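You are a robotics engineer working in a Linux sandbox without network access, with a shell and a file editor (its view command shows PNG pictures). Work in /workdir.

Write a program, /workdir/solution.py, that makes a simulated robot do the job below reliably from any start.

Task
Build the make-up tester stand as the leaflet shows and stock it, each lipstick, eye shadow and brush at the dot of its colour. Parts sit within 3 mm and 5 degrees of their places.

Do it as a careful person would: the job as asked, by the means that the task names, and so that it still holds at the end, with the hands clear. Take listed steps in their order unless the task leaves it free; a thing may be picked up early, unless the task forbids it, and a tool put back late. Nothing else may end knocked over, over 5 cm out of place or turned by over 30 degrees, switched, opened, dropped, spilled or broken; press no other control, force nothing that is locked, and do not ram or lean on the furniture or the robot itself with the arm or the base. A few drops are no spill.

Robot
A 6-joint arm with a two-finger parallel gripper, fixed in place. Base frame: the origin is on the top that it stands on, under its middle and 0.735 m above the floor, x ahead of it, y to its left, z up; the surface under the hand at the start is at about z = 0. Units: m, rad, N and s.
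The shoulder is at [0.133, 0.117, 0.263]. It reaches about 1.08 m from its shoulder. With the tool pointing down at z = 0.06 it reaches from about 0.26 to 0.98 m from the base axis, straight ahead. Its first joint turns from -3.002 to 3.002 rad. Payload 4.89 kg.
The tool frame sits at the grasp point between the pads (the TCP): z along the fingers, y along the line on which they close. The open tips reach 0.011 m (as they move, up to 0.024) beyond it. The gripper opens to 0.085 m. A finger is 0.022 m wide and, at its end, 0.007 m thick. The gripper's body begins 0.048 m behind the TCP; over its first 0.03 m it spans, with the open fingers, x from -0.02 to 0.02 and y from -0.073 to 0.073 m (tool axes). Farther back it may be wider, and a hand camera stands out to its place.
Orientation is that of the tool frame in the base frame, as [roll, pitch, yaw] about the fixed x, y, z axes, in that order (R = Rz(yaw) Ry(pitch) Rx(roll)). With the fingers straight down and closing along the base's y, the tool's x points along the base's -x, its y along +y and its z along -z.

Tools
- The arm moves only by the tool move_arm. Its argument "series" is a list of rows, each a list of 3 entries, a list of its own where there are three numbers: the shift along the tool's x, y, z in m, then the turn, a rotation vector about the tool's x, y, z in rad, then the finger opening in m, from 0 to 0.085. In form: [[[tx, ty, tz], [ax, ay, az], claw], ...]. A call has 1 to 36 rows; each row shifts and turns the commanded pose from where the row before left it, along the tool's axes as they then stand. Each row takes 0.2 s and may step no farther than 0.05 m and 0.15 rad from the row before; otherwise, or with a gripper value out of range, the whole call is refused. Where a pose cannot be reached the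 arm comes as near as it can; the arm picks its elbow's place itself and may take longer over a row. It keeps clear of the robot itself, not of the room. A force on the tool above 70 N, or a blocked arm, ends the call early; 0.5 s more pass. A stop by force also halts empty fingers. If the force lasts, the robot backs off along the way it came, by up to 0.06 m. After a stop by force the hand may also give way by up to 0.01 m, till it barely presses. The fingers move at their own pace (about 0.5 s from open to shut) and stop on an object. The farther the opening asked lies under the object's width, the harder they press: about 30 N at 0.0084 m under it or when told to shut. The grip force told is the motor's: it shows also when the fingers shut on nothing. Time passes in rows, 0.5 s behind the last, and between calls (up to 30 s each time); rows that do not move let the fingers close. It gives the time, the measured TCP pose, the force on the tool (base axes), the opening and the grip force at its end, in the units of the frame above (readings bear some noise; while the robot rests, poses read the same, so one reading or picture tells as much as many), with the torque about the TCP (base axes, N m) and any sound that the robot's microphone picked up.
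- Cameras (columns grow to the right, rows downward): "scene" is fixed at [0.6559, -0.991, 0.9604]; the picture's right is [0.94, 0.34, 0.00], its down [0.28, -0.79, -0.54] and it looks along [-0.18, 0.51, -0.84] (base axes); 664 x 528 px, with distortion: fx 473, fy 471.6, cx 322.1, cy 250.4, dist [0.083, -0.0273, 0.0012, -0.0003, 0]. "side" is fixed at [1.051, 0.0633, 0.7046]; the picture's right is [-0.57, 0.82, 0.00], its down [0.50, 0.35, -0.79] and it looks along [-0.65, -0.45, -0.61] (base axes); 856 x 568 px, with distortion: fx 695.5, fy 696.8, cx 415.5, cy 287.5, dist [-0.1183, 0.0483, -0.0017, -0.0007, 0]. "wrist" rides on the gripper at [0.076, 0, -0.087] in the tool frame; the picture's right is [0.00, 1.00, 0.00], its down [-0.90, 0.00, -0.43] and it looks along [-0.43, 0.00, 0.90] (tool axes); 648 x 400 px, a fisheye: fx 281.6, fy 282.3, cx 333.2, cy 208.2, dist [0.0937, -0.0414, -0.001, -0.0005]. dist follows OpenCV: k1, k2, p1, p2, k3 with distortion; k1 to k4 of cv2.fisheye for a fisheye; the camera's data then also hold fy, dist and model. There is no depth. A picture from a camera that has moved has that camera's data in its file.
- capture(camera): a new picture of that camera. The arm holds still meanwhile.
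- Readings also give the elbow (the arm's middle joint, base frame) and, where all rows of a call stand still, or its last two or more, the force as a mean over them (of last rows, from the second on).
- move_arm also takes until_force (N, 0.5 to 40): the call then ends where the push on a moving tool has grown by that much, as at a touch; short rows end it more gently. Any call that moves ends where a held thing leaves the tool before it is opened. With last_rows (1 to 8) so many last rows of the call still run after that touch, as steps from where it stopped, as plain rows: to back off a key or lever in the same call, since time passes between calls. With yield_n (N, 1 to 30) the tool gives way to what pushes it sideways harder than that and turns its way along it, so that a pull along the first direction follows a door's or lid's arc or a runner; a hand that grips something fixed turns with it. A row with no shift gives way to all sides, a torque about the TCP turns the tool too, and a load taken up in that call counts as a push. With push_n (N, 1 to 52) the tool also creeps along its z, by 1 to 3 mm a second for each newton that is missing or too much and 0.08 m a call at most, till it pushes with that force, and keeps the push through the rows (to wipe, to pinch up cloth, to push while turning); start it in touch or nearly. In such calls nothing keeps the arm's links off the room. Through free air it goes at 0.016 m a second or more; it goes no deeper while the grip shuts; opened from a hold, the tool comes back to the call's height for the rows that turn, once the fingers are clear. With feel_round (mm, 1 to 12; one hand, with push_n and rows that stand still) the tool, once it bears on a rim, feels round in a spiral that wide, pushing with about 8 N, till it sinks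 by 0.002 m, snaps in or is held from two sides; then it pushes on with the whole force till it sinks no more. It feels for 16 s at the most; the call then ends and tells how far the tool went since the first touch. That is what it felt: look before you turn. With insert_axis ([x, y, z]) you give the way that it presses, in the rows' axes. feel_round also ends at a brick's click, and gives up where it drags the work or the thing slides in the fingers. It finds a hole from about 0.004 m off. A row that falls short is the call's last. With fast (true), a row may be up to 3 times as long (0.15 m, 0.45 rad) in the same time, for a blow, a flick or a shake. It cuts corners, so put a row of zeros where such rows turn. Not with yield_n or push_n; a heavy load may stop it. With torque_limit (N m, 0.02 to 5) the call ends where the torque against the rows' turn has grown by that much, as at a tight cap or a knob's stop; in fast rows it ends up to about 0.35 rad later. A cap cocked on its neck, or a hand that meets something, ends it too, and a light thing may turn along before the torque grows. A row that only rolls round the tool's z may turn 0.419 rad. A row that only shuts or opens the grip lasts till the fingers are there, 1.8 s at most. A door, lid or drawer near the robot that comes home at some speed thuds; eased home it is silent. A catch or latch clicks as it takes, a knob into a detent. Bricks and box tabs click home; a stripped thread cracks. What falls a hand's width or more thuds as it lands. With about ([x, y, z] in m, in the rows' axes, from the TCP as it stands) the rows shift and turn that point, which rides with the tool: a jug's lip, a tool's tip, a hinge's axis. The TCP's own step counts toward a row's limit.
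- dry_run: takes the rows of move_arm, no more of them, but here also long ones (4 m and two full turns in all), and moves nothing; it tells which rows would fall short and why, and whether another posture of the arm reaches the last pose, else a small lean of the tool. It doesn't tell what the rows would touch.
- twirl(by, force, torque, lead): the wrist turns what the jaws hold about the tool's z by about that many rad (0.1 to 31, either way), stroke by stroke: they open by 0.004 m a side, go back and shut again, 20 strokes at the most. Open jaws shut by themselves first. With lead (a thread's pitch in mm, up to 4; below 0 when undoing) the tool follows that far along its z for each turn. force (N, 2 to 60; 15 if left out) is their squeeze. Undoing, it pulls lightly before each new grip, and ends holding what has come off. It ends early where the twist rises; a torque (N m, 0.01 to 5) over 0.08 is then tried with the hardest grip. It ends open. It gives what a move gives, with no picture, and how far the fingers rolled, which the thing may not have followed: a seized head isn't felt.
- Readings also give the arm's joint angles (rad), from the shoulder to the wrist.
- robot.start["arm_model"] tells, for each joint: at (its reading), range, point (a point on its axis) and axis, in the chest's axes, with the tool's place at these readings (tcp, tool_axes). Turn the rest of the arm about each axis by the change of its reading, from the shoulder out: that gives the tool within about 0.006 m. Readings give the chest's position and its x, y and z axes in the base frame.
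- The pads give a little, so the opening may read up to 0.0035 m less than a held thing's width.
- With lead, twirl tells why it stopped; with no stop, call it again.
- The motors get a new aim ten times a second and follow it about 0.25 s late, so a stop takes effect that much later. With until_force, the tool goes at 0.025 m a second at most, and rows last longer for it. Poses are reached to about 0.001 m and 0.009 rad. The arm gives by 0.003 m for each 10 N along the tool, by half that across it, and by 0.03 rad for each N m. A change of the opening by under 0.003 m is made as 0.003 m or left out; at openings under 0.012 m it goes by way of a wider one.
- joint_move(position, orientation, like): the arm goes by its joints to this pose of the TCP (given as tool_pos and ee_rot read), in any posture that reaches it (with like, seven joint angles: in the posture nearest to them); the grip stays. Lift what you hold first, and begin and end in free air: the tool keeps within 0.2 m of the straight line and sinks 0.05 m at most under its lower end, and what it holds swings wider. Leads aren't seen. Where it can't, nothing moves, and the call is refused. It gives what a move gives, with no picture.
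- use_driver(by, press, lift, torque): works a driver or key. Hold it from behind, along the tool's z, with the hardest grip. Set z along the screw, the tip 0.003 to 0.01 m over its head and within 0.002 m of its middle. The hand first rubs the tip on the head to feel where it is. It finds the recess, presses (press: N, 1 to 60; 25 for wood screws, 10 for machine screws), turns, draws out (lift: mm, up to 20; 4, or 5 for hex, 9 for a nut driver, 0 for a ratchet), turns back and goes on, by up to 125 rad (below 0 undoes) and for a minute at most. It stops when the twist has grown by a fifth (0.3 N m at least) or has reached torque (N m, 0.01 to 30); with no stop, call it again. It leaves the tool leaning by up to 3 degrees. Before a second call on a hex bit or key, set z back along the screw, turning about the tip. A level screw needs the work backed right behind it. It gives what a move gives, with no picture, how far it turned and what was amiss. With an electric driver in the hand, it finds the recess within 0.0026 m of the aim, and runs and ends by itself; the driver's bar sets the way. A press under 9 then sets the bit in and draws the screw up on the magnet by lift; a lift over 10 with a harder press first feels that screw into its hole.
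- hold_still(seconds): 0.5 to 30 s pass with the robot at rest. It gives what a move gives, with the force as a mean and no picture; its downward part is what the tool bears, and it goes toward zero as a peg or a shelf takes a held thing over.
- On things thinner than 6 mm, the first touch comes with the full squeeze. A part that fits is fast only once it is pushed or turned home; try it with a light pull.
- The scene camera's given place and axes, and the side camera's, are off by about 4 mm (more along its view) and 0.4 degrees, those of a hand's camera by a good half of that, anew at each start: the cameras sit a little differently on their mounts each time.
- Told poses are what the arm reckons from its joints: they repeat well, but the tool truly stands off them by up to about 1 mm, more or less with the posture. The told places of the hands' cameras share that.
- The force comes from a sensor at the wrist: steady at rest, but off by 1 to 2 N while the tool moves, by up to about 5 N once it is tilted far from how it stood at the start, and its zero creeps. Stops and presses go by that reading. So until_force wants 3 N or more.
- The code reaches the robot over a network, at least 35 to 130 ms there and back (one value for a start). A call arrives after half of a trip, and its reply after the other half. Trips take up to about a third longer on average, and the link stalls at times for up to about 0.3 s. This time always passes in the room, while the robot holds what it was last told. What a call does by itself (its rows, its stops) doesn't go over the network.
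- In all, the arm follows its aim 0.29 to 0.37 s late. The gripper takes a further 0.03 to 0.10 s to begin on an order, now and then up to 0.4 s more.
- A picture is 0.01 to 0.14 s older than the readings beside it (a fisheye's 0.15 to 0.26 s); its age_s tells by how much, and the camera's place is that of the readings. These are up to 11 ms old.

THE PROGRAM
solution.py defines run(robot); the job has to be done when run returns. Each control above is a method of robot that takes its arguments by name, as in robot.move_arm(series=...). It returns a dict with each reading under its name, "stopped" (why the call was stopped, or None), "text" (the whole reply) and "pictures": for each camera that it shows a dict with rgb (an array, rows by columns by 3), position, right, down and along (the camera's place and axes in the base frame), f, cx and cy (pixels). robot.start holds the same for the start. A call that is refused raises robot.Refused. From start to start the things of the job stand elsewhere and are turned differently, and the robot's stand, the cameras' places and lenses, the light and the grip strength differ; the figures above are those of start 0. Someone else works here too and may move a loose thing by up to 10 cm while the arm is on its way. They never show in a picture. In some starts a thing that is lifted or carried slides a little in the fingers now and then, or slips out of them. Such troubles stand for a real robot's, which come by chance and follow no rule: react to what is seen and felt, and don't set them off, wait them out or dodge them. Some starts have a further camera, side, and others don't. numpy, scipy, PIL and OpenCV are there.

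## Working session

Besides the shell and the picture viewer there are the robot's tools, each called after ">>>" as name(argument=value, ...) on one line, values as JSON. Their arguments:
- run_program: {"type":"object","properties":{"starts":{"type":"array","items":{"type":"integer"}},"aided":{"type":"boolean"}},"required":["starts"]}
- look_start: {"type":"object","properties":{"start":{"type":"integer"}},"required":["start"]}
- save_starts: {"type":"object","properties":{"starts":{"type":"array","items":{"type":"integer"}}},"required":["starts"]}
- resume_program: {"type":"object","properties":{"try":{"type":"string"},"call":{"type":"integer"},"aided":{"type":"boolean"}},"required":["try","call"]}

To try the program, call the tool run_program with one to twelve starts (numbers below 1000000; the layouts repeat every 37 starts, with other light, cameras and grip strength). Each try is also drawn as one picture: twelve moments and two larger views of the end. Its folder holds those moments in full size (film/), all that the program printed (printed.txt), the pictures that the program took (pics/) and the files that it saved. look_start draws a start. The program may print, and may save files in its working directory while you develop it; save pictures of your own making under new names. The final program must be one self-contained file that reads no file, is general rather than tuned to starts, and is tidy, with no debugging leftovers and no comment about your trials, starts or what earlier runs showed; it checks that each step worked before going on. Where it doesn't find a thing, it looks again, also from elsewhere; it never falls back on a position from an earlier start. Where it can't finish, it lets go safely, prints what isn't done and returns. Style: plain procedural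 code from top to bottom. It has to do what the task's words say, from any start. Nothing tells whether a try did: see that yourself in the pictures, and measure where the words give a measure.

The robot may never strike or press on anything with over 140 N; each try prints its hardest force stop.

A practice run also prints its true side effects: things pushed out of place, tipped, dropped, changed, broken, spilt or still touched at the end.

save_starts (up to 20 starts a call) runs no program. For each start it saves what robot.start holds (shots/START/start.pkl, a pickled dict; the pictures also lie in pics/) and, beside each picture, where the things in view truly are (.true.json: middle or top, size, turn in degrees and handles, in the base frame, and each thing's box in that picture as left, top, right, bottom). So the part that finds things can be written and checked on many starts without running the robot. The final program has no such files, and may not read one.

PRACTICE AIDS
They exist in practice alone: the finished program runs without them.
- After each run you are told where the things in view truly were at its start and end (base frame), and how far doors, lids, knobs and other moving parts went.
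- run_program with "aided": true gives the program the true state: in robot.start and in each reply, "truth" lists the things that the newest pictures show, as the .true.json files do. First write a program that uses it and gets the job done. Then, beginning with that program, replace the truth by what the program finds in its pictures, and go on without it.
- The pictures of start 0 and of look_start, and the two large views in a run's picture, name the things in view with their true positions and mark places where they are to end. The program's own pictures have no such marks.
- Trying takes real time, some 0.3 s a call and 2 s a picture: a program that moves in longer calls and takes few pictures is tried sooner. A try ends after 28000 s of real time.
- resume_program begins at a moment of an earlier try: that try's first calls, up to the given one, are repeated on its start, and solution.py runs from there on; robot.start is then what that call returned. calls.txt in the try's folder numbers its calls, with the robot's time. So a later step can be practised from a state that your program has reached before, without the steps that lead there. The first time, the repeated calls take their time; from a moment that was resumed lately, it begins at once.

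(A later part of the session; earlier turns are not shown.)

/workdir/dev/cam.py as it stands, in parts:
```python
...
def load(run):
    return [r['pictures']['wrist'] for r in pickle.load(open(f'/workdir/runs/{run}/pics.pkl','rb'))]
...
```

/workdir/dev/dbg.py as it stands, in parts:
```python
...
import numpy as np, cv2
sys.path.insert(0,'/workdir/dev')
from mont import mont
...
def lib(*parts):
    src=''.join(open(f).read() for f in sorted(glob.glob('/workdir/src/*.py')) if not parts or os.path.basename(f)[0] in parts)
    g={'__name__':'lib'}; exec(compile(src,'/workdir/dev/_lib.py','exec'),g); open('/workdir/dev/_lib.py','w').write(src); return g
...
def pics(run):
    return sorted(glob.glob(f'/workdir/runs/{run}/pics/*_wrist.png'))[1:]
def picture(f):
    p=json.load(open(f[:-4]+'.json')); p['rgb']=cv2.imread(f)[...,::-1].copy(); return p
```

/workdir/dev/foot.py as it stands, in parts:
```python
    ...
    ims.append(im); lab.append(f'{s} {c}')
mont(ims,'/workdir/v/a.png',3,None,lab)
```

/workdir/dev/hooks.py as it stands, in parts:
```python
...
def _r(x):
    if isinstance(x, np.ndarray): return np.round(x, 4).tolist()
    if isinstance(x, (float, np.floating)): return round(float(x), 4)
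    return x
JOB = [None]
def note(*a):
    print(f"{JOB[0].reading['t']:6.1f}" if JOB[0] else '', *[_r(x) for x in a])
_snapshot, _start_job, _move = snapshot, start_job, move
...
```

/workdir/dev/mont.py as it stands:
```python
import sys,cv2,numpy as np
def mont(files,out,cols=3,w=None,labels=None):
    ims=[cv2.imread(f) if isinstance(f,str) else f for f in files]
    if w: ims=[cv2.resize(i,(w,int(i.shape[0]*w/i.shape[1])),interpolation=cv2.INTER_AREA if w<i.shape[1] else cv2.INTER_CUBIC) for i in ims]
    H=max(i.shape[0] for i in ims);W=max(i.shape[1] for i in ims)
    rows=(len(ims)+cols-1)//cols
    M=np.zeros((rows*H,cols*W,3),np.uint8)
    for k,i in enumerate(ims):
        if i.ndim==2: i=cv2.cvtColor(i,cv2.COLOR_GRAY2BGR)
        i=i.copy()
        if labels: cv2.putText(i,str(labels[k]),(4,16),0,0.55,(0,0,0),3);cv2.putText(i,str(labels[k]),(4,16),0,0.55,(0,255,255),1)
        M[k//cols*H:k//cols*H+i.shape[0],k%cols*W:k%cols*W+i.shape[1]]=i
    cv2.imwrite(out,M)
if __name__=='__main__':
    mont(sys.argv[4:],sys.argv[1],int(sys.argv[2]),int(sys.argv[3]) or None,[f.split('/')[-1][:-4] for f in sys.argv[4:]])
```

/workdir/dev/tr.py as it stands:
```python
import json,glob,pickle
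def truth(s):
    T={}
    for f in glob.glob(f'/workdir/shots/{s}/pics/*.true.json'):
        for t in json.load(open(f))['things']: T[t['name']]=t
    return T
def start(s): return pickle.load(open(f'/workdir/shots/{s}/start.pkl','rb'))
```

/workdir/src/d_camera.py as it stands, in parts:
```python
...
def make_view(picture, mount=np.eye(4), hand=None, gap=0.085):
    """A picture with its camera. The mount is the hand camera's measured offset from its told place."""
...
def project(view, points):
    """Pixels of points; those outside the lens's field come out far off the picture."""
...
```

>>> run_program(starts=[33,15,4])

```text
start 33: the program crashed; ended at 15 s after 18 calls; force stops 0; side effects: none; picture: runs/007_start33/film.png
truly, at the start (base frame, m): tester stand base middle [0.499, -0.001, 0.012], turned 40.0 degrees; lipstick riser middle [0.36, -0.31, 0.018], turned 44.0 degrees; beige lipstick middle [0.694, 0.203, 0.04], turned 167.0 degrees; pink lipstick middle [0.629, 0.261, 0.04], turned 150.0 degrees; orange lipstick middle [0.756, 0.276, 0.04], turned 45.0 degrees; red lipstick middle [0.556, 0.232, 0.036], turned -101.0 degrees; purple lipstick middle [0.608, 0.167, 0.04], turned -87.0 degrees; brown lipstick middle [0.686, 0.296, 0.04], turned -155.0 degrees; blue eye shadow middle [0.81, 0.161, 0.013], turned -66.0 degrees; teal eye shadow middle [0.696, 0.124, 0.013], turned 45.0 degrees; green eye shadow middle [0.816, 0.283, 0.013], turned 55.0 degrees; yellow eye shadow middle [0.766, 0.111, 0.013], turned 45.0 degrees; grey eye shadow middle [0.753, 0.181, 0.013], turned 45.0 degrees; bronzer brush middle [0.316, -0.183, 0.071], turned 44.0 degrees; blush brush middle [0.352, -0.148, 0.067], turned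 44.0 degrees; eye brush middle [0.279, -0.217, 0.062], turned 44.0 degrees
truly, at the end (base frame, m): tester stand base middle [0.499, -0.001, 0.012], turned 40.0 degrees; lipstick riser middle [0.36, -0.31, 0.018], turned 44.0 degrees; beige lipstick middle [0.694, 0.203, 0.04], turned 167.0 degrees; pink lipstick middle [0.629, 0.261, 0.04], turned 150.0 degrees; orange lipstick middle [0.756, 0.276, 0.04], turned 45.0 degrees; red lipstick middle [0.556, 0.232, 0.036], turned -101.0 degrees; purple lipstick middle [0.608, 0.167, 0.04], turned -87.0 degrees; brown lipstick middle [0.686, 0.296, 0.04], turned -155.0 degrees; blue eye shadow middle [0.81, 0.161, 0.013], turned -66.0 degrees; teal eye shadow middle [0.696, 0.124, 0.013], turned 45.0 degrees; green eye shadow middle [0.816, 0.283, 0.013], turned 55.0 degrees; yellow eye shadow middle [0.766, 0.111, 0.013], turned 45.0 degrees; grey eye shadow middle [0.753, 0.181, 0.013], turned 45.0 degrees; bronzer brush middle [0.316, -0.183, 0.071], turned 44.0 degrees; blush brush middle [0.352, -0.148, 0.067], turned 44.0 degrees; eye brush middle [0.279, -0.217, 0.062], turned 44.0 degrees
1, 0.001, 0.0102] 1.0 0.4205 0.9401 361.0
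   7.6 sight base [0.5628, -0.1249, 0.0129] 1.0 0.1326 0.1203 46.1865
   7.6 sight base [0.6982, 0.0467, 0.0135] 1.0 0.1105 0.1358 52.1474
   7.6 sight base [0.51, 0.001, 0.0102] 1.0 0.4205 0.9401 361.0
   7.6 sight base [0.5628, -0.1249, 0.0129] 1.0 0.1326 0.1203 46.1865
   7.6 sight base [0.6982, 0.0467, 0.0135] 1.0 0.1105 0.1358 52.1474
   7.6 sight base [0.51, 0.001, 0.0102] 1.0 0.4205 0.9401 361.0
   7.6 sight base [0.5628, -0.1249, 0.0129] 1.0 0.1326 0.1203 46.1865
   7.6 sight base [0.6982, 0.0467, 0.0135] 1.0 0.1105 0.1358 52.1474
   7.6 sight base [0.51, 0.001, 0.0102] 1.0 0.4205 0.9401 361.0
   7.6 sight base [0.5628, -0.1249, 0.0129] 1.0 0.1326 0.1203 46.1865
   7.6 sight base [0.6982, 0.0467, 0.0135] 1.0 0.1105 0.1358 52.1474
   7.6 sight base [0.51, 0.001, 0.0102] 1.0 0.4205 0.9401 361.0
   7.6 sight base [0.5628, -0.1249, 0.0129] 1.0 0.1326 0.1203 46.1865
   7.6 sight base [0.6982, 0.0467, 0.0135] 1.0 0.1105 0.1358 52.1474
   7.6 sight base [0.51, 0.001, 0.0102] 1.0 0.4205 0.9401 361.0
   7.6 sight base [0.5628, -0.1249, 0.0129] 1.0 0.1326 0.1203 46.1865
   7.6 sight base [0.6982, 0.0467, 0.0135] 1.0 0.1105 0.1358 52.1474
   7.6 sight base [0.51, 0.001, 0.0102] 1.0 0.4205 0.9401 361.0
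   7.6 sight base [0.5628, -0.1249, 0.0129] 1.0 0.1326 0.1203 46.1865
   7.6 sight base [0.6982, 0.0467, 0.0135] 1.0 0.1105 0.1358 52.1474
   7.6 sight base [0.51, 0.001, 0.0102] 1.0 0.4205 0.9401 361.0
   7.6 sight base [0.5628, -0.1249, 0.0129] 1.0 0.1326 0.1203 46.1865
   7.6 sight base [0.6982, 0.0467, 0.0135] 1.0 0.1105 0.1358 52.1474
   7.6 sight base [0.51, 0.001, 0.0102] 1.0 0.4205 0.9401 361.0
   7.6 sight base [0.5628, -0.1249, 0.0129] 1.0 0.1326 0.1203 46.1865
   7.6 sight base [0.6982, 0.0467, 0.0135] 1.0 0.1105 0.1358 52.1474
   7.6 sight base [0.51, 0.001, 0.0102] 1.0 0.4205 0.9401 361.0
   7.6 sight base [0.5628, -0.1249, 0.0129] 1.0 0.1326 0.1203 46.1865
   7.6 sight base [0.6982, 0.0467, 0.0135] 1.0 0.1105 0.1358 52.1474
Traceback (most recent call last):
  File "solution.py", line 1248, in run
    calibrate(job)
    ~~~~~~~~~^^^^^
  File "solution.py", line 1008, in calibrate
    raise RuntimeError("the hand camera could not be measured")
RuntimeError: the hand camera could not be measured

start 15: the program crashed; ended at 57 s after 35 calls; force stops 0; side effects: none; picture: runs/007_start15/film.png
truly, at the start (base frame, m): tester stand base middle [0.441, -0.396, 0.012], turned 81.0 degrees; lipstick riser middle [0.169, -0.422, 0.018], turned 0.0 degrees; beige lipstick middle [0.775, -0.357, 0.04], turned 165.0 degrees; pink lipstick middle [0.699, -0.225, 0.036], turned 139.0 degrees; orange lipstick middle [0.798, -0.31, 0.04], turned -72.0 degrees; red lipstick middle [0.66, -0.261, 0.04], turned 51.0 degrees; purple lipstick middle [0.671, -0.339, 0.04], turned -145.0 degrees; brown lipstick middle [0.884, -0.227, 0.036], turned 39.0 degrees; blue eye shadow middle [0.8, -0.463, 0.013], turned 0.0 degrees; teal eye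 shadow middle [0.639, -0.394, 0.013], turned 25.0 degrees; green eye shadow middle [0.856, -0.426, 0.013], turned 143.0 degrees; yellow eye shadow middle [0.738, -0.462, 0.013], turned 12.0 degrees; grey eye shadow middle [0.76, -0.405, 0.013], turned 0.0 degrees; bronzer brush middle [0.225, -0.318, 0.071], turned -1.0 degrees; blush brush middle [0.275, -0.319, 0.067], turned -1.0 degrees; eye brush middle [0.175, -0.318, 0.062], turned -1.0 degrees
truly, at the end (base frame, m): tester stand base middle [0.441, -0.396, 0.012], turned 81.0 degrees; lipstick riser middle [0.169, -0.422, 0.018], turned 0.0 degrees; beige lipstick middle [0.775, -0.357, 0.04], turned 165.0 degrees; pink lipstick middle [0.699, -0.225, 0.036], turned 139.0 degrees; orange lipstick middle [0.798, -0.31, 0.04], turned -72.0 degrees; red lipstick middle [0.66, -0.261, 0.04], turned 51.0 degrees; purple lipstick middle [0.671, -0.339, 0.04], turned -145.0 degrees; brown lipstick middle [0.884, -0.227, 0.036], turned 39.0 degrees; blue eye shadow middle [0.8, -0.463, 0.013], turned 0.0 degrees; teal eye shadow middle [0.639, -0.394, 0.013], turned 25.0 degrees; green eye shadow middle [0.856, -0.426, 0.013], turned 143.0 degrees; yellow eye shadow middle [0.738, -0.462, 0.013], turned 12.0 degrees; grey eye shadow middle [0.76, -0.405, 0.013], turned 0.0 degrees; bronzer brush middle [0.225, -0.318, 0.071], turned -1.0 degrees; blush brush middle [0.275, -0.319, 0.067], turned -1.0 degrees; eye brush middle [0.175, -0.318, 0.062], turned -1.0 degrees
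1.0 0.1888 0.0 0
  44.1 sight base [0.9445, 0.1681, 0.0128] 1.0 0.1759 0.128 13.6915
  47.1 sight base [0.4401, -0.3974, 0.0097] 1.0 0.4907 0.8869 279.3627
  47.1 sight base [0.6352, -0.3208, 0.0132] 1.0 0.1923 0.0656 4.7252
  47.1 sight base [0.6551, -0.3273, 0.0136] 1.0 0.1781 0.1774 11.0
  47.1 sight base [0.4524, -0.4012, 0.0137] 1.0 0.5103 0.9766 375.0
  47.1 sight base [0.7577, 0.1448, 0.0133] 1.0 0.2022 0.0 0
  47.1 sight base [0.8426, 0.2015, 0.0133] 1.0 0.1888 0.0 0
  47.1 sight base [0.9445, 0.1681, 0.0128] 1.0 0.1759 0.128 13.6915
  50.2 sight base [0.4401, -0.3974, 0.0094] 1.0 0.4846 0.9206 290.9147
  50.2 sight base [0.3811, -0.6181, 0.0133] 1.0 0.1861 0.0663 12.6638
  50.2 sight base [0.5712, -0.3273, 0.0131] 1.0 0.1773 0.0679 13.0286
  50.2 sight base [0.4524, -0.4012, 0.0137] 1.0 0.5103 0.9766 375.0
  50.2 sight base [0.7577, 0.1448, 0.0133] 1.0 0.2022 0.0 0
  50.2 sight base [0.8426, 0.2015, 0.0133] 1.0 0.1888 0.0 0
  50.2 sight base [0.9445, 0.1681, 0.0128] 1.0 0.1759 0.128 13.6915
  53.3 sight base [0.4399, -0.3975, 0.0095] 1.0 0.4684 0.9231 286.1759
  53.3 sight base [0.3804, -0.6187, 0.0137] 1.0 0.2016 0.0748 14.3652
  53.3 sight base [0.6342, -0.3177, 0.0132] 1.0 0.191 0.0678 4.6761
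  53.3 sight base [0.6509, -0.3192, 0.0131] 1.0 0.186 0.1207 7.0
  53.3 sight base [0.4524, -0.4012, 0.0137] 1.0 0.5103 0.9766 375.0
  53.3 sight base [0.7577, 0.1448, 0.0133] 1.0 0.2022 0.0 0
  53.3 sight base [0.8426, 0.2015, 0.0133] 1.0 0.1888 0.0 0
  53.3 sight base [0.9445, 0.1681, 0.0128] 1.0 0.1759 0.128 13.6915
  56.3 sight base [0.4401, -0.3976, 0.0097] 1.0 0.4827 0.8891 280.061
  56.3 sight base [0.3808, -0.6183, 0.0137] 1.0 0.2116 0.0824 15.9114
  56.3 sight base [0.6352, -0.319, 0.0132] 1.0 0.1952 0.0601 3.847
  56.3 sight base [0.4524, -0.4012, 0.0137] 1.0 0.5103 0.9766 375.0
  56.3 sight base [0.7577, 0.1448, 0.0133] 1.0 0.2022 0.0 0
  56.3 sight base [0.8426, 0.2015, 0.0133] 1.0 0.1888 0.0 0
  56.3 sight base [0.9445, 0.1681, 0.0128] 1.0 0.1759 0.128 13.6915
Traceback (most recent call last):
  File "solution.py", line 1248, in run
    calibrate(job)
    ~~~~~~~~~^^^^^
  File "solution.py", line 1008, in calibrate
    raise RuntimeError("the hand camera could not be measured")
RuntimeError: the hand camera could not be measured

start 4: the program ran to its end; ended at 94 s after 34 calls; force stops 0; side effects: none; picture: runs/007_start4/film.png
truly, at the start (base frame, m): tester stand base middle [0.394, -0.506, 0.012], turned -11.0 degrees; lipstick riser middle [0.47, -0.829, 0.018], turned -88.0 degrees; beige lipstick middle [0.286, -0.175, 0.04], turned -95.0 degrees; pink lipstick middle [0.229, -0.22, 0.036], turned 50.0 degrees; orange lipstick middle [0.34, -0.12, 0.04], turned 90.0 degrees; red lipstick middle [0.226, -0.291, 0.036], turned -73.0 degrees; purple lipstick middle [0.359, -0.243, 0.04], turned -77.0 degrees; brown lipstick middle [0.227, -0.099, 0.036], turned 95.0 degrees; blue eye shadow middle [0.463, -0.15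, 0.013], turned 90.0 degrees; teal eye shadow middle [0.404, -0.291, 0.013], turned -13.0 degrees; green eye shadow middle [0.405, -0.068, 0.013], turned -69.0 degrees; yellow eye shadow middle [0.463, -0.23, 0.013], turned 90.0 degrees; grey eye shadow middle [0.405, -0.19, 0.013], turned 90.0 degrees; bronzer brush middle [0.348, -0.756, 0.071], turned 95.0 degrees; blush brush middle [0.343, -0.706, 0.067], turned 95.0 degrees; eye brush middle [0.353, -0.805, 0.062], turned 95.0 degrees
truly, at the end (base frame, m): tester stand base middle [0.394, -0.506, 0.012], turned -11.0 degrees; lipstick riser middle [0.47, -0.829, 0.018], turned -88.0 degrees; beige lipstick middle [0.286, -0.175, 0.04], turned -95.0 degrees; pink lipstick middle [0.229, -0.22, 0.036], turned 50.0 degrees; orange lipstick middle [0.34, -0.12, 0.04], turned 90.0 degrees; red lipstick middle [0.226, -0.291, 0.036], turned -73.0 degrees; purple lipstick middle [0.359, -0.243, 0.04], turned -77.0 degrees; brown lipstick middle [0.227, -0.099, 0.036], turned 95.0 degrees; blue eye shadow middle [0.463, -0.15, 0.013], turned 90.0 degrees; teal eye shadow middle [0.404, -0.291, 0.013], turned -13.0 degrees; green eye shadow middle [0.405, -0.068, 0.013], turned -69.0 degrees; yellow eye shadow middle [0.463, -0.23, 0.013], turned 90.0 degrees; grey eye shadow middle [0.405, -0.19, 0.013], turned 90.0 degrees; bronzer brush middle [0.348, -0.756, 0.071], turned 95.0 degrees; blush brush middle [0.343, -0.706, 0.067], turned 95.0 degrees; eye brush middle [0.353, -0.805, 0.062], turned 95.0 degrees
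4, 0.0145] 1.0 0.2476 0.2431 88.9852
  85.6 sight riser [0.4702, -0.8295, 0.0157] 1.0 0.1712 0.7069 402.247
  85.6 sight riser [0.478, -0.8945, 0.0166] 1.0 0.2347 0.2247 101.1209
  85.6 sight riser [0.4688, -0.8455, 0.0146] 1.0 0.2118 0.2328 127.5684
  85.6 sight left post [0.3608, -0.8625, 0.0684] 0.9993 0.4348 0.3081 99.5209
  85.6 sight left post [0.3676, -0.9138, 0.0667] 1.0 0.3002 0.511 191.1046
  85.6 sight left post [0.3255, -0.675, 0.0687] 1.0 0.2037 0.3143 45.2609
  85.6 sight right post [0.3608, -0.8625, 0.0684] 0.9993 0.4348 0.3081 99.5209
  85.6 sight right post [0.3676, -0.9138, 0.0667] 1.0 0.3002 0.511 191.1046
  85.6 sight right post [0.3255, -0.675, 0.0687] 1.0 0.2037 0.3143 45.2609
  85.6 sight header [0.4157, -0.805, 0.0227] 1.0 0.5383 0.6916 202.641
  85.6 sight header [0.4185, -0.8369, 0.0205] 1.0 0.4448 0.4504 131.9583
  85.6 sight header [0.4145, -0.7763, 0.0179] 1.0 0.4447 0.5052 148.0118
  85.6 sight eye brush [0.3531, -0.8054, 0.066] 0.9998 0.5385 0.4929 156.7309
  93.8 sight riser [0.4773, -0.8457, 0.016] 1.0 0.2814 0.2557 145.2654
  93.8 sight riser [0.4729, -0.9279, 0.0169] 1.0 0.2077 0.5556 225.5735
  93.8 sight riser [0.4757, -0.8628, 0.0131] 1.0 0.1808 0.2539 142.4363
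  93.8 sight riser [0.4801, -0.8945, 0.0151] 1.0 0.2111 0.2775 133.4686
  93.8 sight right post [0.3587, -0.862, 0.0663] 1.0 0.3396 0.4114 111.8944
  93.8 sight right post [0.3454, -0.7016, 0.0697] 0.9999 0.1259 0.1916 36.5952
  93.8 FOUND leaflet [0.2037, -0.5143, 0.0018]
  93.8 FOUND base [0.3942, -0.5064, 0.0]
  93.8 FOUND riser [0.4729, -0.9279, 0.0029]
  93.8 FOUND beige lipstick [0.2883, -0.1761, 0.0003]
  93.8 FOUND pink lipstick [0.2248, -0.2228, 0.0026]
  93.8 FOUND orange lipstick [0.3397, -0.1206, 0.0042]
  93.8 FOUND red lipstick [0.2251, -0.2879, -0.0028]
  93.8 FOUND purple lipstick [0.359, -0.2431, 0.0026]
  93.8 FOUND brown lipstick [0.2246, -0.1038, 0.001]
  93.8 FOUND blue eye shadow [0.4628, -0.1505, 0.0035]
  93.8 FOUND teal eye shadow [0.404, -0.2913, 0.0031]
  93.8 FOUND green eye shadow [0.4051, -0.0691, 0.0047]
  93.8 FOUND yellow eye shadow [0.4628, -0.2301, 0.0034]
  93.8 FOUND grey eye shadow [0.4049, -0.1901, 0.0035]
  93.8 FOUND left post [0.3676, -0.9136, -0.0003]
  93.8 FOUND right post [0.3587, -0.8623, -0.0007]
  93.8 FOUND mirror None
  93.8 FOUND header [0.4157, -0.805, 0.0067]
  93.8 FOUND eye brush [0.3518, -0.8057, 0.0008]
  93.8 FOUND blush brush [0.2374, -0.214, 0.0006]
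  93.8 FOUND bronzer brush [0.2134, -0.1145, 0.0022]
```

```bash
cd /workdir; python3 - <<'EOF'
p='/workdir/dev/hooks.py'; s=open(p).read()
s=s.replace("*[_r(x) for x in a])","*[_r(x) for x in a], file=NOTES, flush=True)").replace("JOB = [None]","JOB = [None]\nNOTES = open('notes.txt', 'w')")
open(p,'w').write(s)
EOF
grep -v "sight base" runs/007_start33/printed.txt | head -20 | cut -c1-220; echo; grep -v "sight base" runs/007_start15/printed.txt | head -30 | cut -c1-220; grep mount runs/007_start4/printed.txt; python3 - <<'EOF'
import sys; sys.path.insert(0,'/workdir/dev')
from dbg import *
fs=pics('007_start33')[:3]+pics('007_start15')[:3]+pics('007_start4')[4:]
print(len(fs)); mont(fs[:20],'/workdir/v/a.png',4,490,[f[19:].replace('/pics/','')[:-10] for f in fs])
EOF
```

```text
   0.0 sight leaflet [0.3484, 0.1601, 0.1317] 0.8645 0.3583 0.6954 246.8568
   0.0 sight leaflet [0.6545, 0.2968, 0.1329] 0.866 0.1815 0.0 0
   0.0 sight leaflet [0.8087, 0.1273, 0.1329] 0.8847 0.0913 0.1639 53.1052
   0.0 sight leaflet [0.4869, 0.0264, 0.1329] 0.866 0.1758 0.0 0
   7.6 sight leaflet [0.3371, 0.1583, 0.136] 0.8642 0.3142 0.6052 426.6632
   7.6 sight leaflet [0.3328, 0.1696, 0.1321] 0.8655 0.1816 0.261 179.8034
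   7.6 sight leaflet [0.3422, 0.1409, 0.1314] 0.8691 0.1835 0.208 148.0774
   7.6 sight leaflet [0.2497, 0.3086, 0.1328] 0.8674 0.1787 0.1505 74.0292
   7.6 sight beige lipstick [0.6964, 0.1999, 0.0377] 1.0 0.3998 0.8391 119.9846
   7.6 sight beige lipstick [0.7546, 0.2669, 0.0376] 1.0 0.4515 0.0 0
   7.6 sight beige lipstick [0.4639, 0.3085, 0.0376] 1.0 0.4225 0.0 0
   7.6 sight beige lipstick [0.6891, 0.2953, 0.0378] 1.0 0.2545 0.4615 66.0
   7.6 sight pink lipstick [0.6301, 0.2582, 0.0376] 1.0 0.4244 0.5252 75.6238
   7.6 sight pink lipstick [0.5553, 0.2295, 0.0376] 1.0 0.0784 0.6043 84.0
   7.6 sight pink lipstick [0.6109, 0.1656, 0.0378] 1.0 0.1315 0.5 72.0
   7.6 sight pink lipstick [0.543, 0.2314, 0.0373] 1.0 0.0863 0.381 52.9562
   7.6 sight orange lipstick [0.7588, 0.2752, 0.0383] 1.0 0.0 1.0 9.0
   7.6 sight orange lipstick [0.5571, 0.2291, 0.0373] 1.0 0.2858 0.5961 82.8573
   7.6 sight orange lipstick [0.5428, 0.2315, 0.0376] 1.0 0.3181 0.3706 51.5197
   7.6 sight orange lipstick [0.7205, 0.301, 0.0375] 1.0 0.1567 0.3386 34.8735

   0.0 sight leaflet [0.4319, -0.1241, 0.1364] 0.8543 0.356 0.6253 223.2264
   0.0 sight leaflet [0.4232, -0.1331, 0.1328] 0.871 0.2489 0.2842 102.3243
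   0.0 sight leaflet [0.2757, -0.0726, 0.1339] 0.8653 0.1812 0.2363 64.516
   0.0 sight leaflet [0.2369, -0.0933, 0.1323] 0.8623 0.1881 0.2123 57.1124
   7.8 sight leaflet [0.4198, -0.1205, 0.1319] 0.878 0.3158 0.4856 262.2506
   7.8 sight leaflet [0.4418, -0.1046, 0.1331] 0.8723 0.2177 0.1606 87.6916
   7.8 sight leaflet [0.4061, -0.1456, 0.1321] 0.8692 0.177 0.2088 113.1426
   7.8 sight beige lipstick [0.7758, -0.3561, 0.0383] 1.0 0.4737 0.68 17.0
   7.8 sight beige lipstick [0.7994, -0.3128, 0.0379] 1.0 0.1344 0.5167 73.8853
   7.8 sight beige lipstick [0.799, -0.3125, 0.0382] 1.0 0.129 0.5064 72.4108
   7.8 sight beige lipstick [0.6606, -0.2631, 0.0377] 1.0 0.0572 0.4556 63.3305
   7.8 sight pink lipstick [0.694, -0.2245, 0.0375] 1.0 0.6464 0.4844 69.2686
   7.8 sight pink lipstick [0.7137, -0.23, 0.0372] 1.0 0.308 0.232 33.6413
   7.8 sight pink lipstick [0.6726, -0.3389, 0.0379] 1.0 0.1028 0.5455 78.0
   7.8 sight orange lipstick [0.7946, -0.3104, 0.0376] 1.0 0.5902 0.5363 76.6857
   7.8 sight orange lipstick [0.6464, -0.2526, 0.0372] 1.0 0.3652 0.4057 56.399
   7.8 sight orange lipstick [0.6609, -0.2633, 0.0374] 1.0 0.3277 0.4547 63.2083
   7.8 sight red lipstick [0.6559, -0.2587, 0.0374] 1.0 0.3148 0.3017 41.9356
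   7.8 sight purple lipstick [0.6727, -0.339, 0.0379] 1.0 0.2997 0.5385 77.0
   7.8 sight brown lipstick [0.8818, -0.2293, 0.0383] 1.0 0.4007 0.5731 81.9574
   7.8 sight brown lipstick [0.6604, -0.2631, 0.0379] 1.0 0.1247 0.4503 62.5879
   7.8 sight brown lipstick [0.7951, -0.3107, 0.0376] 1.0 0.166 0.507 72.5035
  19.2 leaflet gap 0.0028 [-0.7, 0.8, -1.0]
  22.7 carried None [0.3, 0.4, -3.6] 0.0028
  35.6 sight leaflet [0.5316, -0.0726, 0.1326] 0.8783 0.2769 0.4996 266.2618
  35.6 sight leaflet [0.5532, -0.0564, 0.133] 0.8739 0.1946 0.1785 95.1609
  35.6 sight leaflet [0.5089, -0.091, 0.1332] 0.8684 0.2037 0.1938 104.8373
  35.6 leaflet [0.4315, -0.2044, 0.0073] [0.53, -0.1465, -0.0002]
Traceback (most recent call last):
20
```

View /workdir/v/a.png

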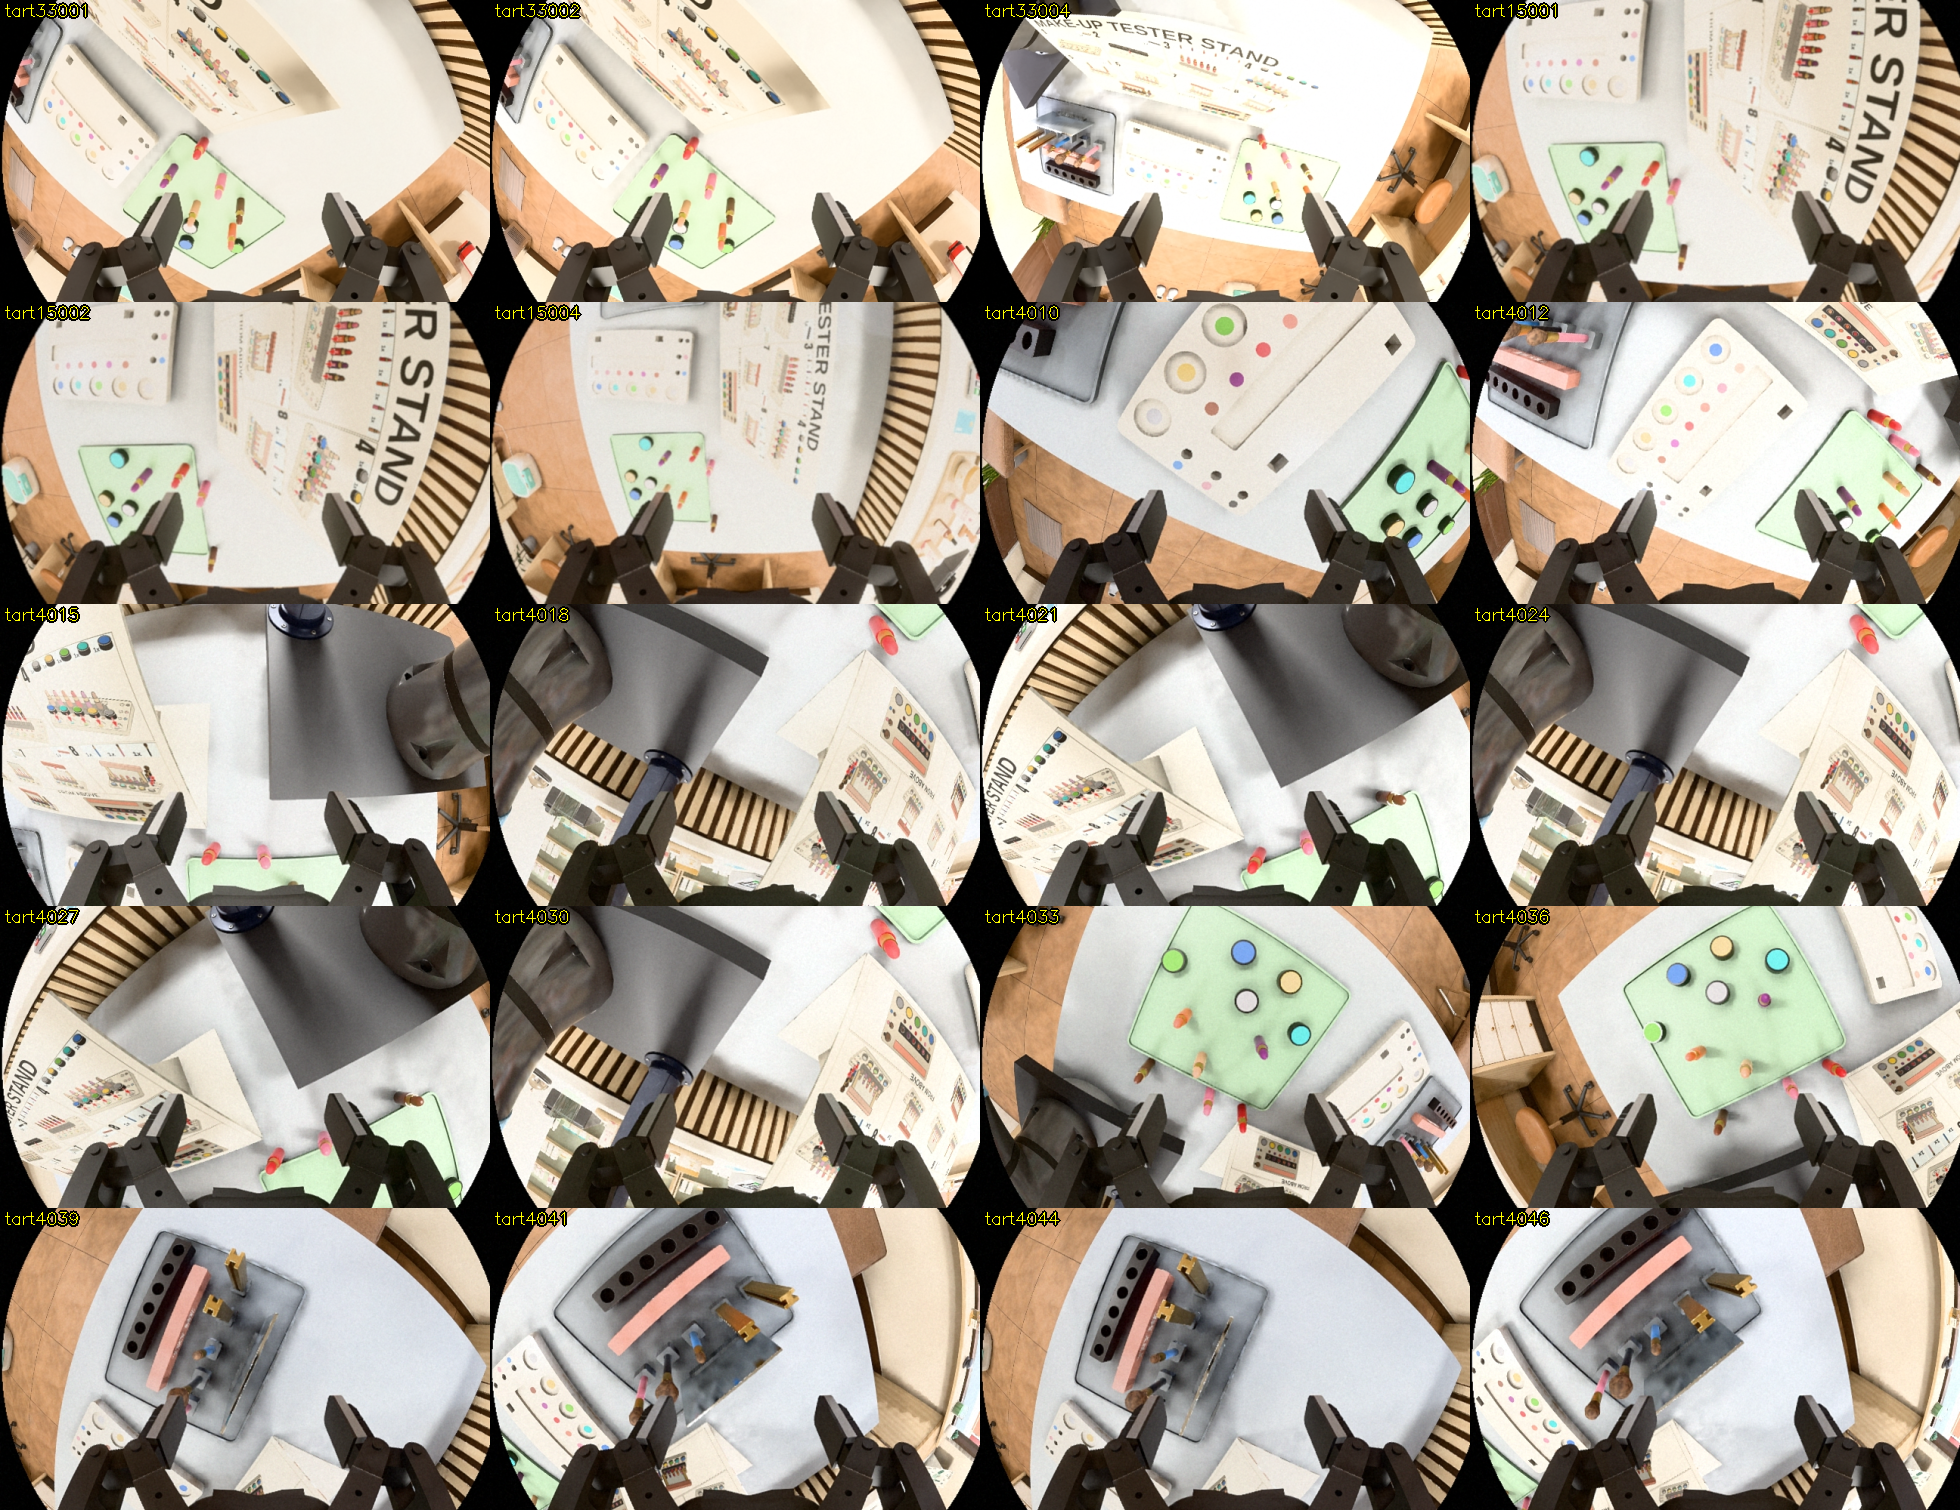

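```bash
cd /workdir; python3 - <<'EOF'
import sys; sys.path.insert(0,'/workdir/dev')
from dbg import *
T=truth(33)
for n in ('tester stand base','lipstick riser','beige lipstick','blue eye shadow','eye brush','blush brush','bronzer brush'): print({k:v for k,v in T[n].items() if k not in('box','centre')})
L=lib(); globals().update({k:v for k,v in L.items() if not k.startswith('__')})
log,mount=pickle.load(open('/workdir/runs/006_start33/log.pkl','rb'))
fs=pics('006_start33'); print(len(fs),len(log)); print([(i,l[0]) for i,l in enumerate(log)])
def cr(i,P,w=130,h=130,s=3.7):
    v=make_view(picture(fs[i]),mount); c=project(v,np.array(P)); im=cv2.imread(fs[i]); x=int(np.clip(c[0]-w/2,0,648-w)); y=int(np.clip(c[1]-h/2,0,400-h))
    return cv2.resize(im[y:y+h,x:x+w],(480,480),interpolation=cv2.INTER_CUBIC)
idx=lambda t:[i for i,l in enumerate(log) if l[0]==t]
ims=[cr(idx('orange lipstick')[0],(0.756,0.276,0.04)),cr(idx('beige lipstick')[0],(0.694,0.203,0.04)),cr(idx('blue eye shadow')[0],(0.81,0.161,0.013)),cr(idx('riser')[1],(0.36,-0.31,0.018),320,320),
 cr(idx('post')[0],(0.204,-0.291,0.08),200,200),cr(idx('post')[2],(0.279,-0.217,0.08),300,300),cr(idx('post')[3],(0.279,-0.2,0.08),300,300),cr(idx('riser')[0],(0.30,-0.2,0.06),260,260)]
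mont(ims,'/workdir/v/a.png',4)
EOF
```

```text
{'name': 'tester stand base', 'size': [0.27, 0.164, 0.023], 'yaw': 40.0, 'tilt': 0, 'foot_top_z': [0.0, 0.023]}
{'name': 'lipstick riser', 'size': [0.2, 0.03, 0.028], 'yaw': 44.0, 'tilt': 0, 'foot_top_z': [0.004, 0.032]}
{'name': 'beige lipstick', 'size': [0.018, 0.018, 0.072], 'yaw': 167.0, 'tilt': 0, 'foot_top_z': [0.004, 0.076]}
{'name': 'blue eye shadow', 'size': [0.036, 0.036, 0.018], 'yaw': -66.0, 'tilt': 0, 'foot_top_z': [0.004, 0.022]}
{'name': 'eye brush', 'size': [0.011, 0.011, 0.115], 'yaw': 44.0, 'tilt': 0, 'foot_top_z': [0.004, 0.119]}
{'name': 'blush brush', 'size': [0.018, 0.018, 0.125], 'yaw': 44.0, 'tilt': 0, 'foot_top_z': [0.004, 0.129]}
{'name': 'bronzer brush', 'size': [0.025, 0.025, 0.134], 'yaw': 44.0, 'tilt': 0, 'foot_top_z': [0.004, 0.139]}
53 53
[(0, 'cal'), (1, 'cal'), (2, 'cal'), (3, 'cal'), (4, 'riser'), (5, 'riser'), (6, 'held riser'), (7, 'base'), (8, 'above riser'), (9, 'in riser'), (10, 'after riser'), (11, 'orange lipstick'), (12, 'orange lipstick'), (13, 'held orange lipstick'), (14, 'base'), (15, 'above orange lipstick'), (16, 'in orange lipstick'), (17, 'after orange lipstick'), (18, 'beige lipstick'), (19, 'beige lipstick'), (20, 'held beige lipstick'), (21, 'base'), (22, 'above beige lipstick'), (23, 'in beige lipstick'), (24, 'after beige lipstick'), (25, 'blue eye shadow'), (26, 'blue eye shadow'), (27, 'held blue eye shadow'), (28, 'base'), (29, 'above blue eye shadow'), (30, 'in blue eye shadow'), (31, 'after blue eye shadow'), (32, 'green eye shadow'), (33, 'green eye shadow'), (34, 'held green eye shadow'), (35, 'base'), (36, 'above green eye shadow'), (37, 'in green eye shadow'), (38, 'after green eye shadow'), (39, 'post'), (40, 'post'), (41, 'held post'), (42, 'base'), (43, 'above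 post'), (44, 'in post'), (45, 'after post'), (46, 'post'), (47, 'post'), (48, 'held post'), (49, 'base'), (50, 'above post'), (51, 'in post'), (52, 'after post')]
```

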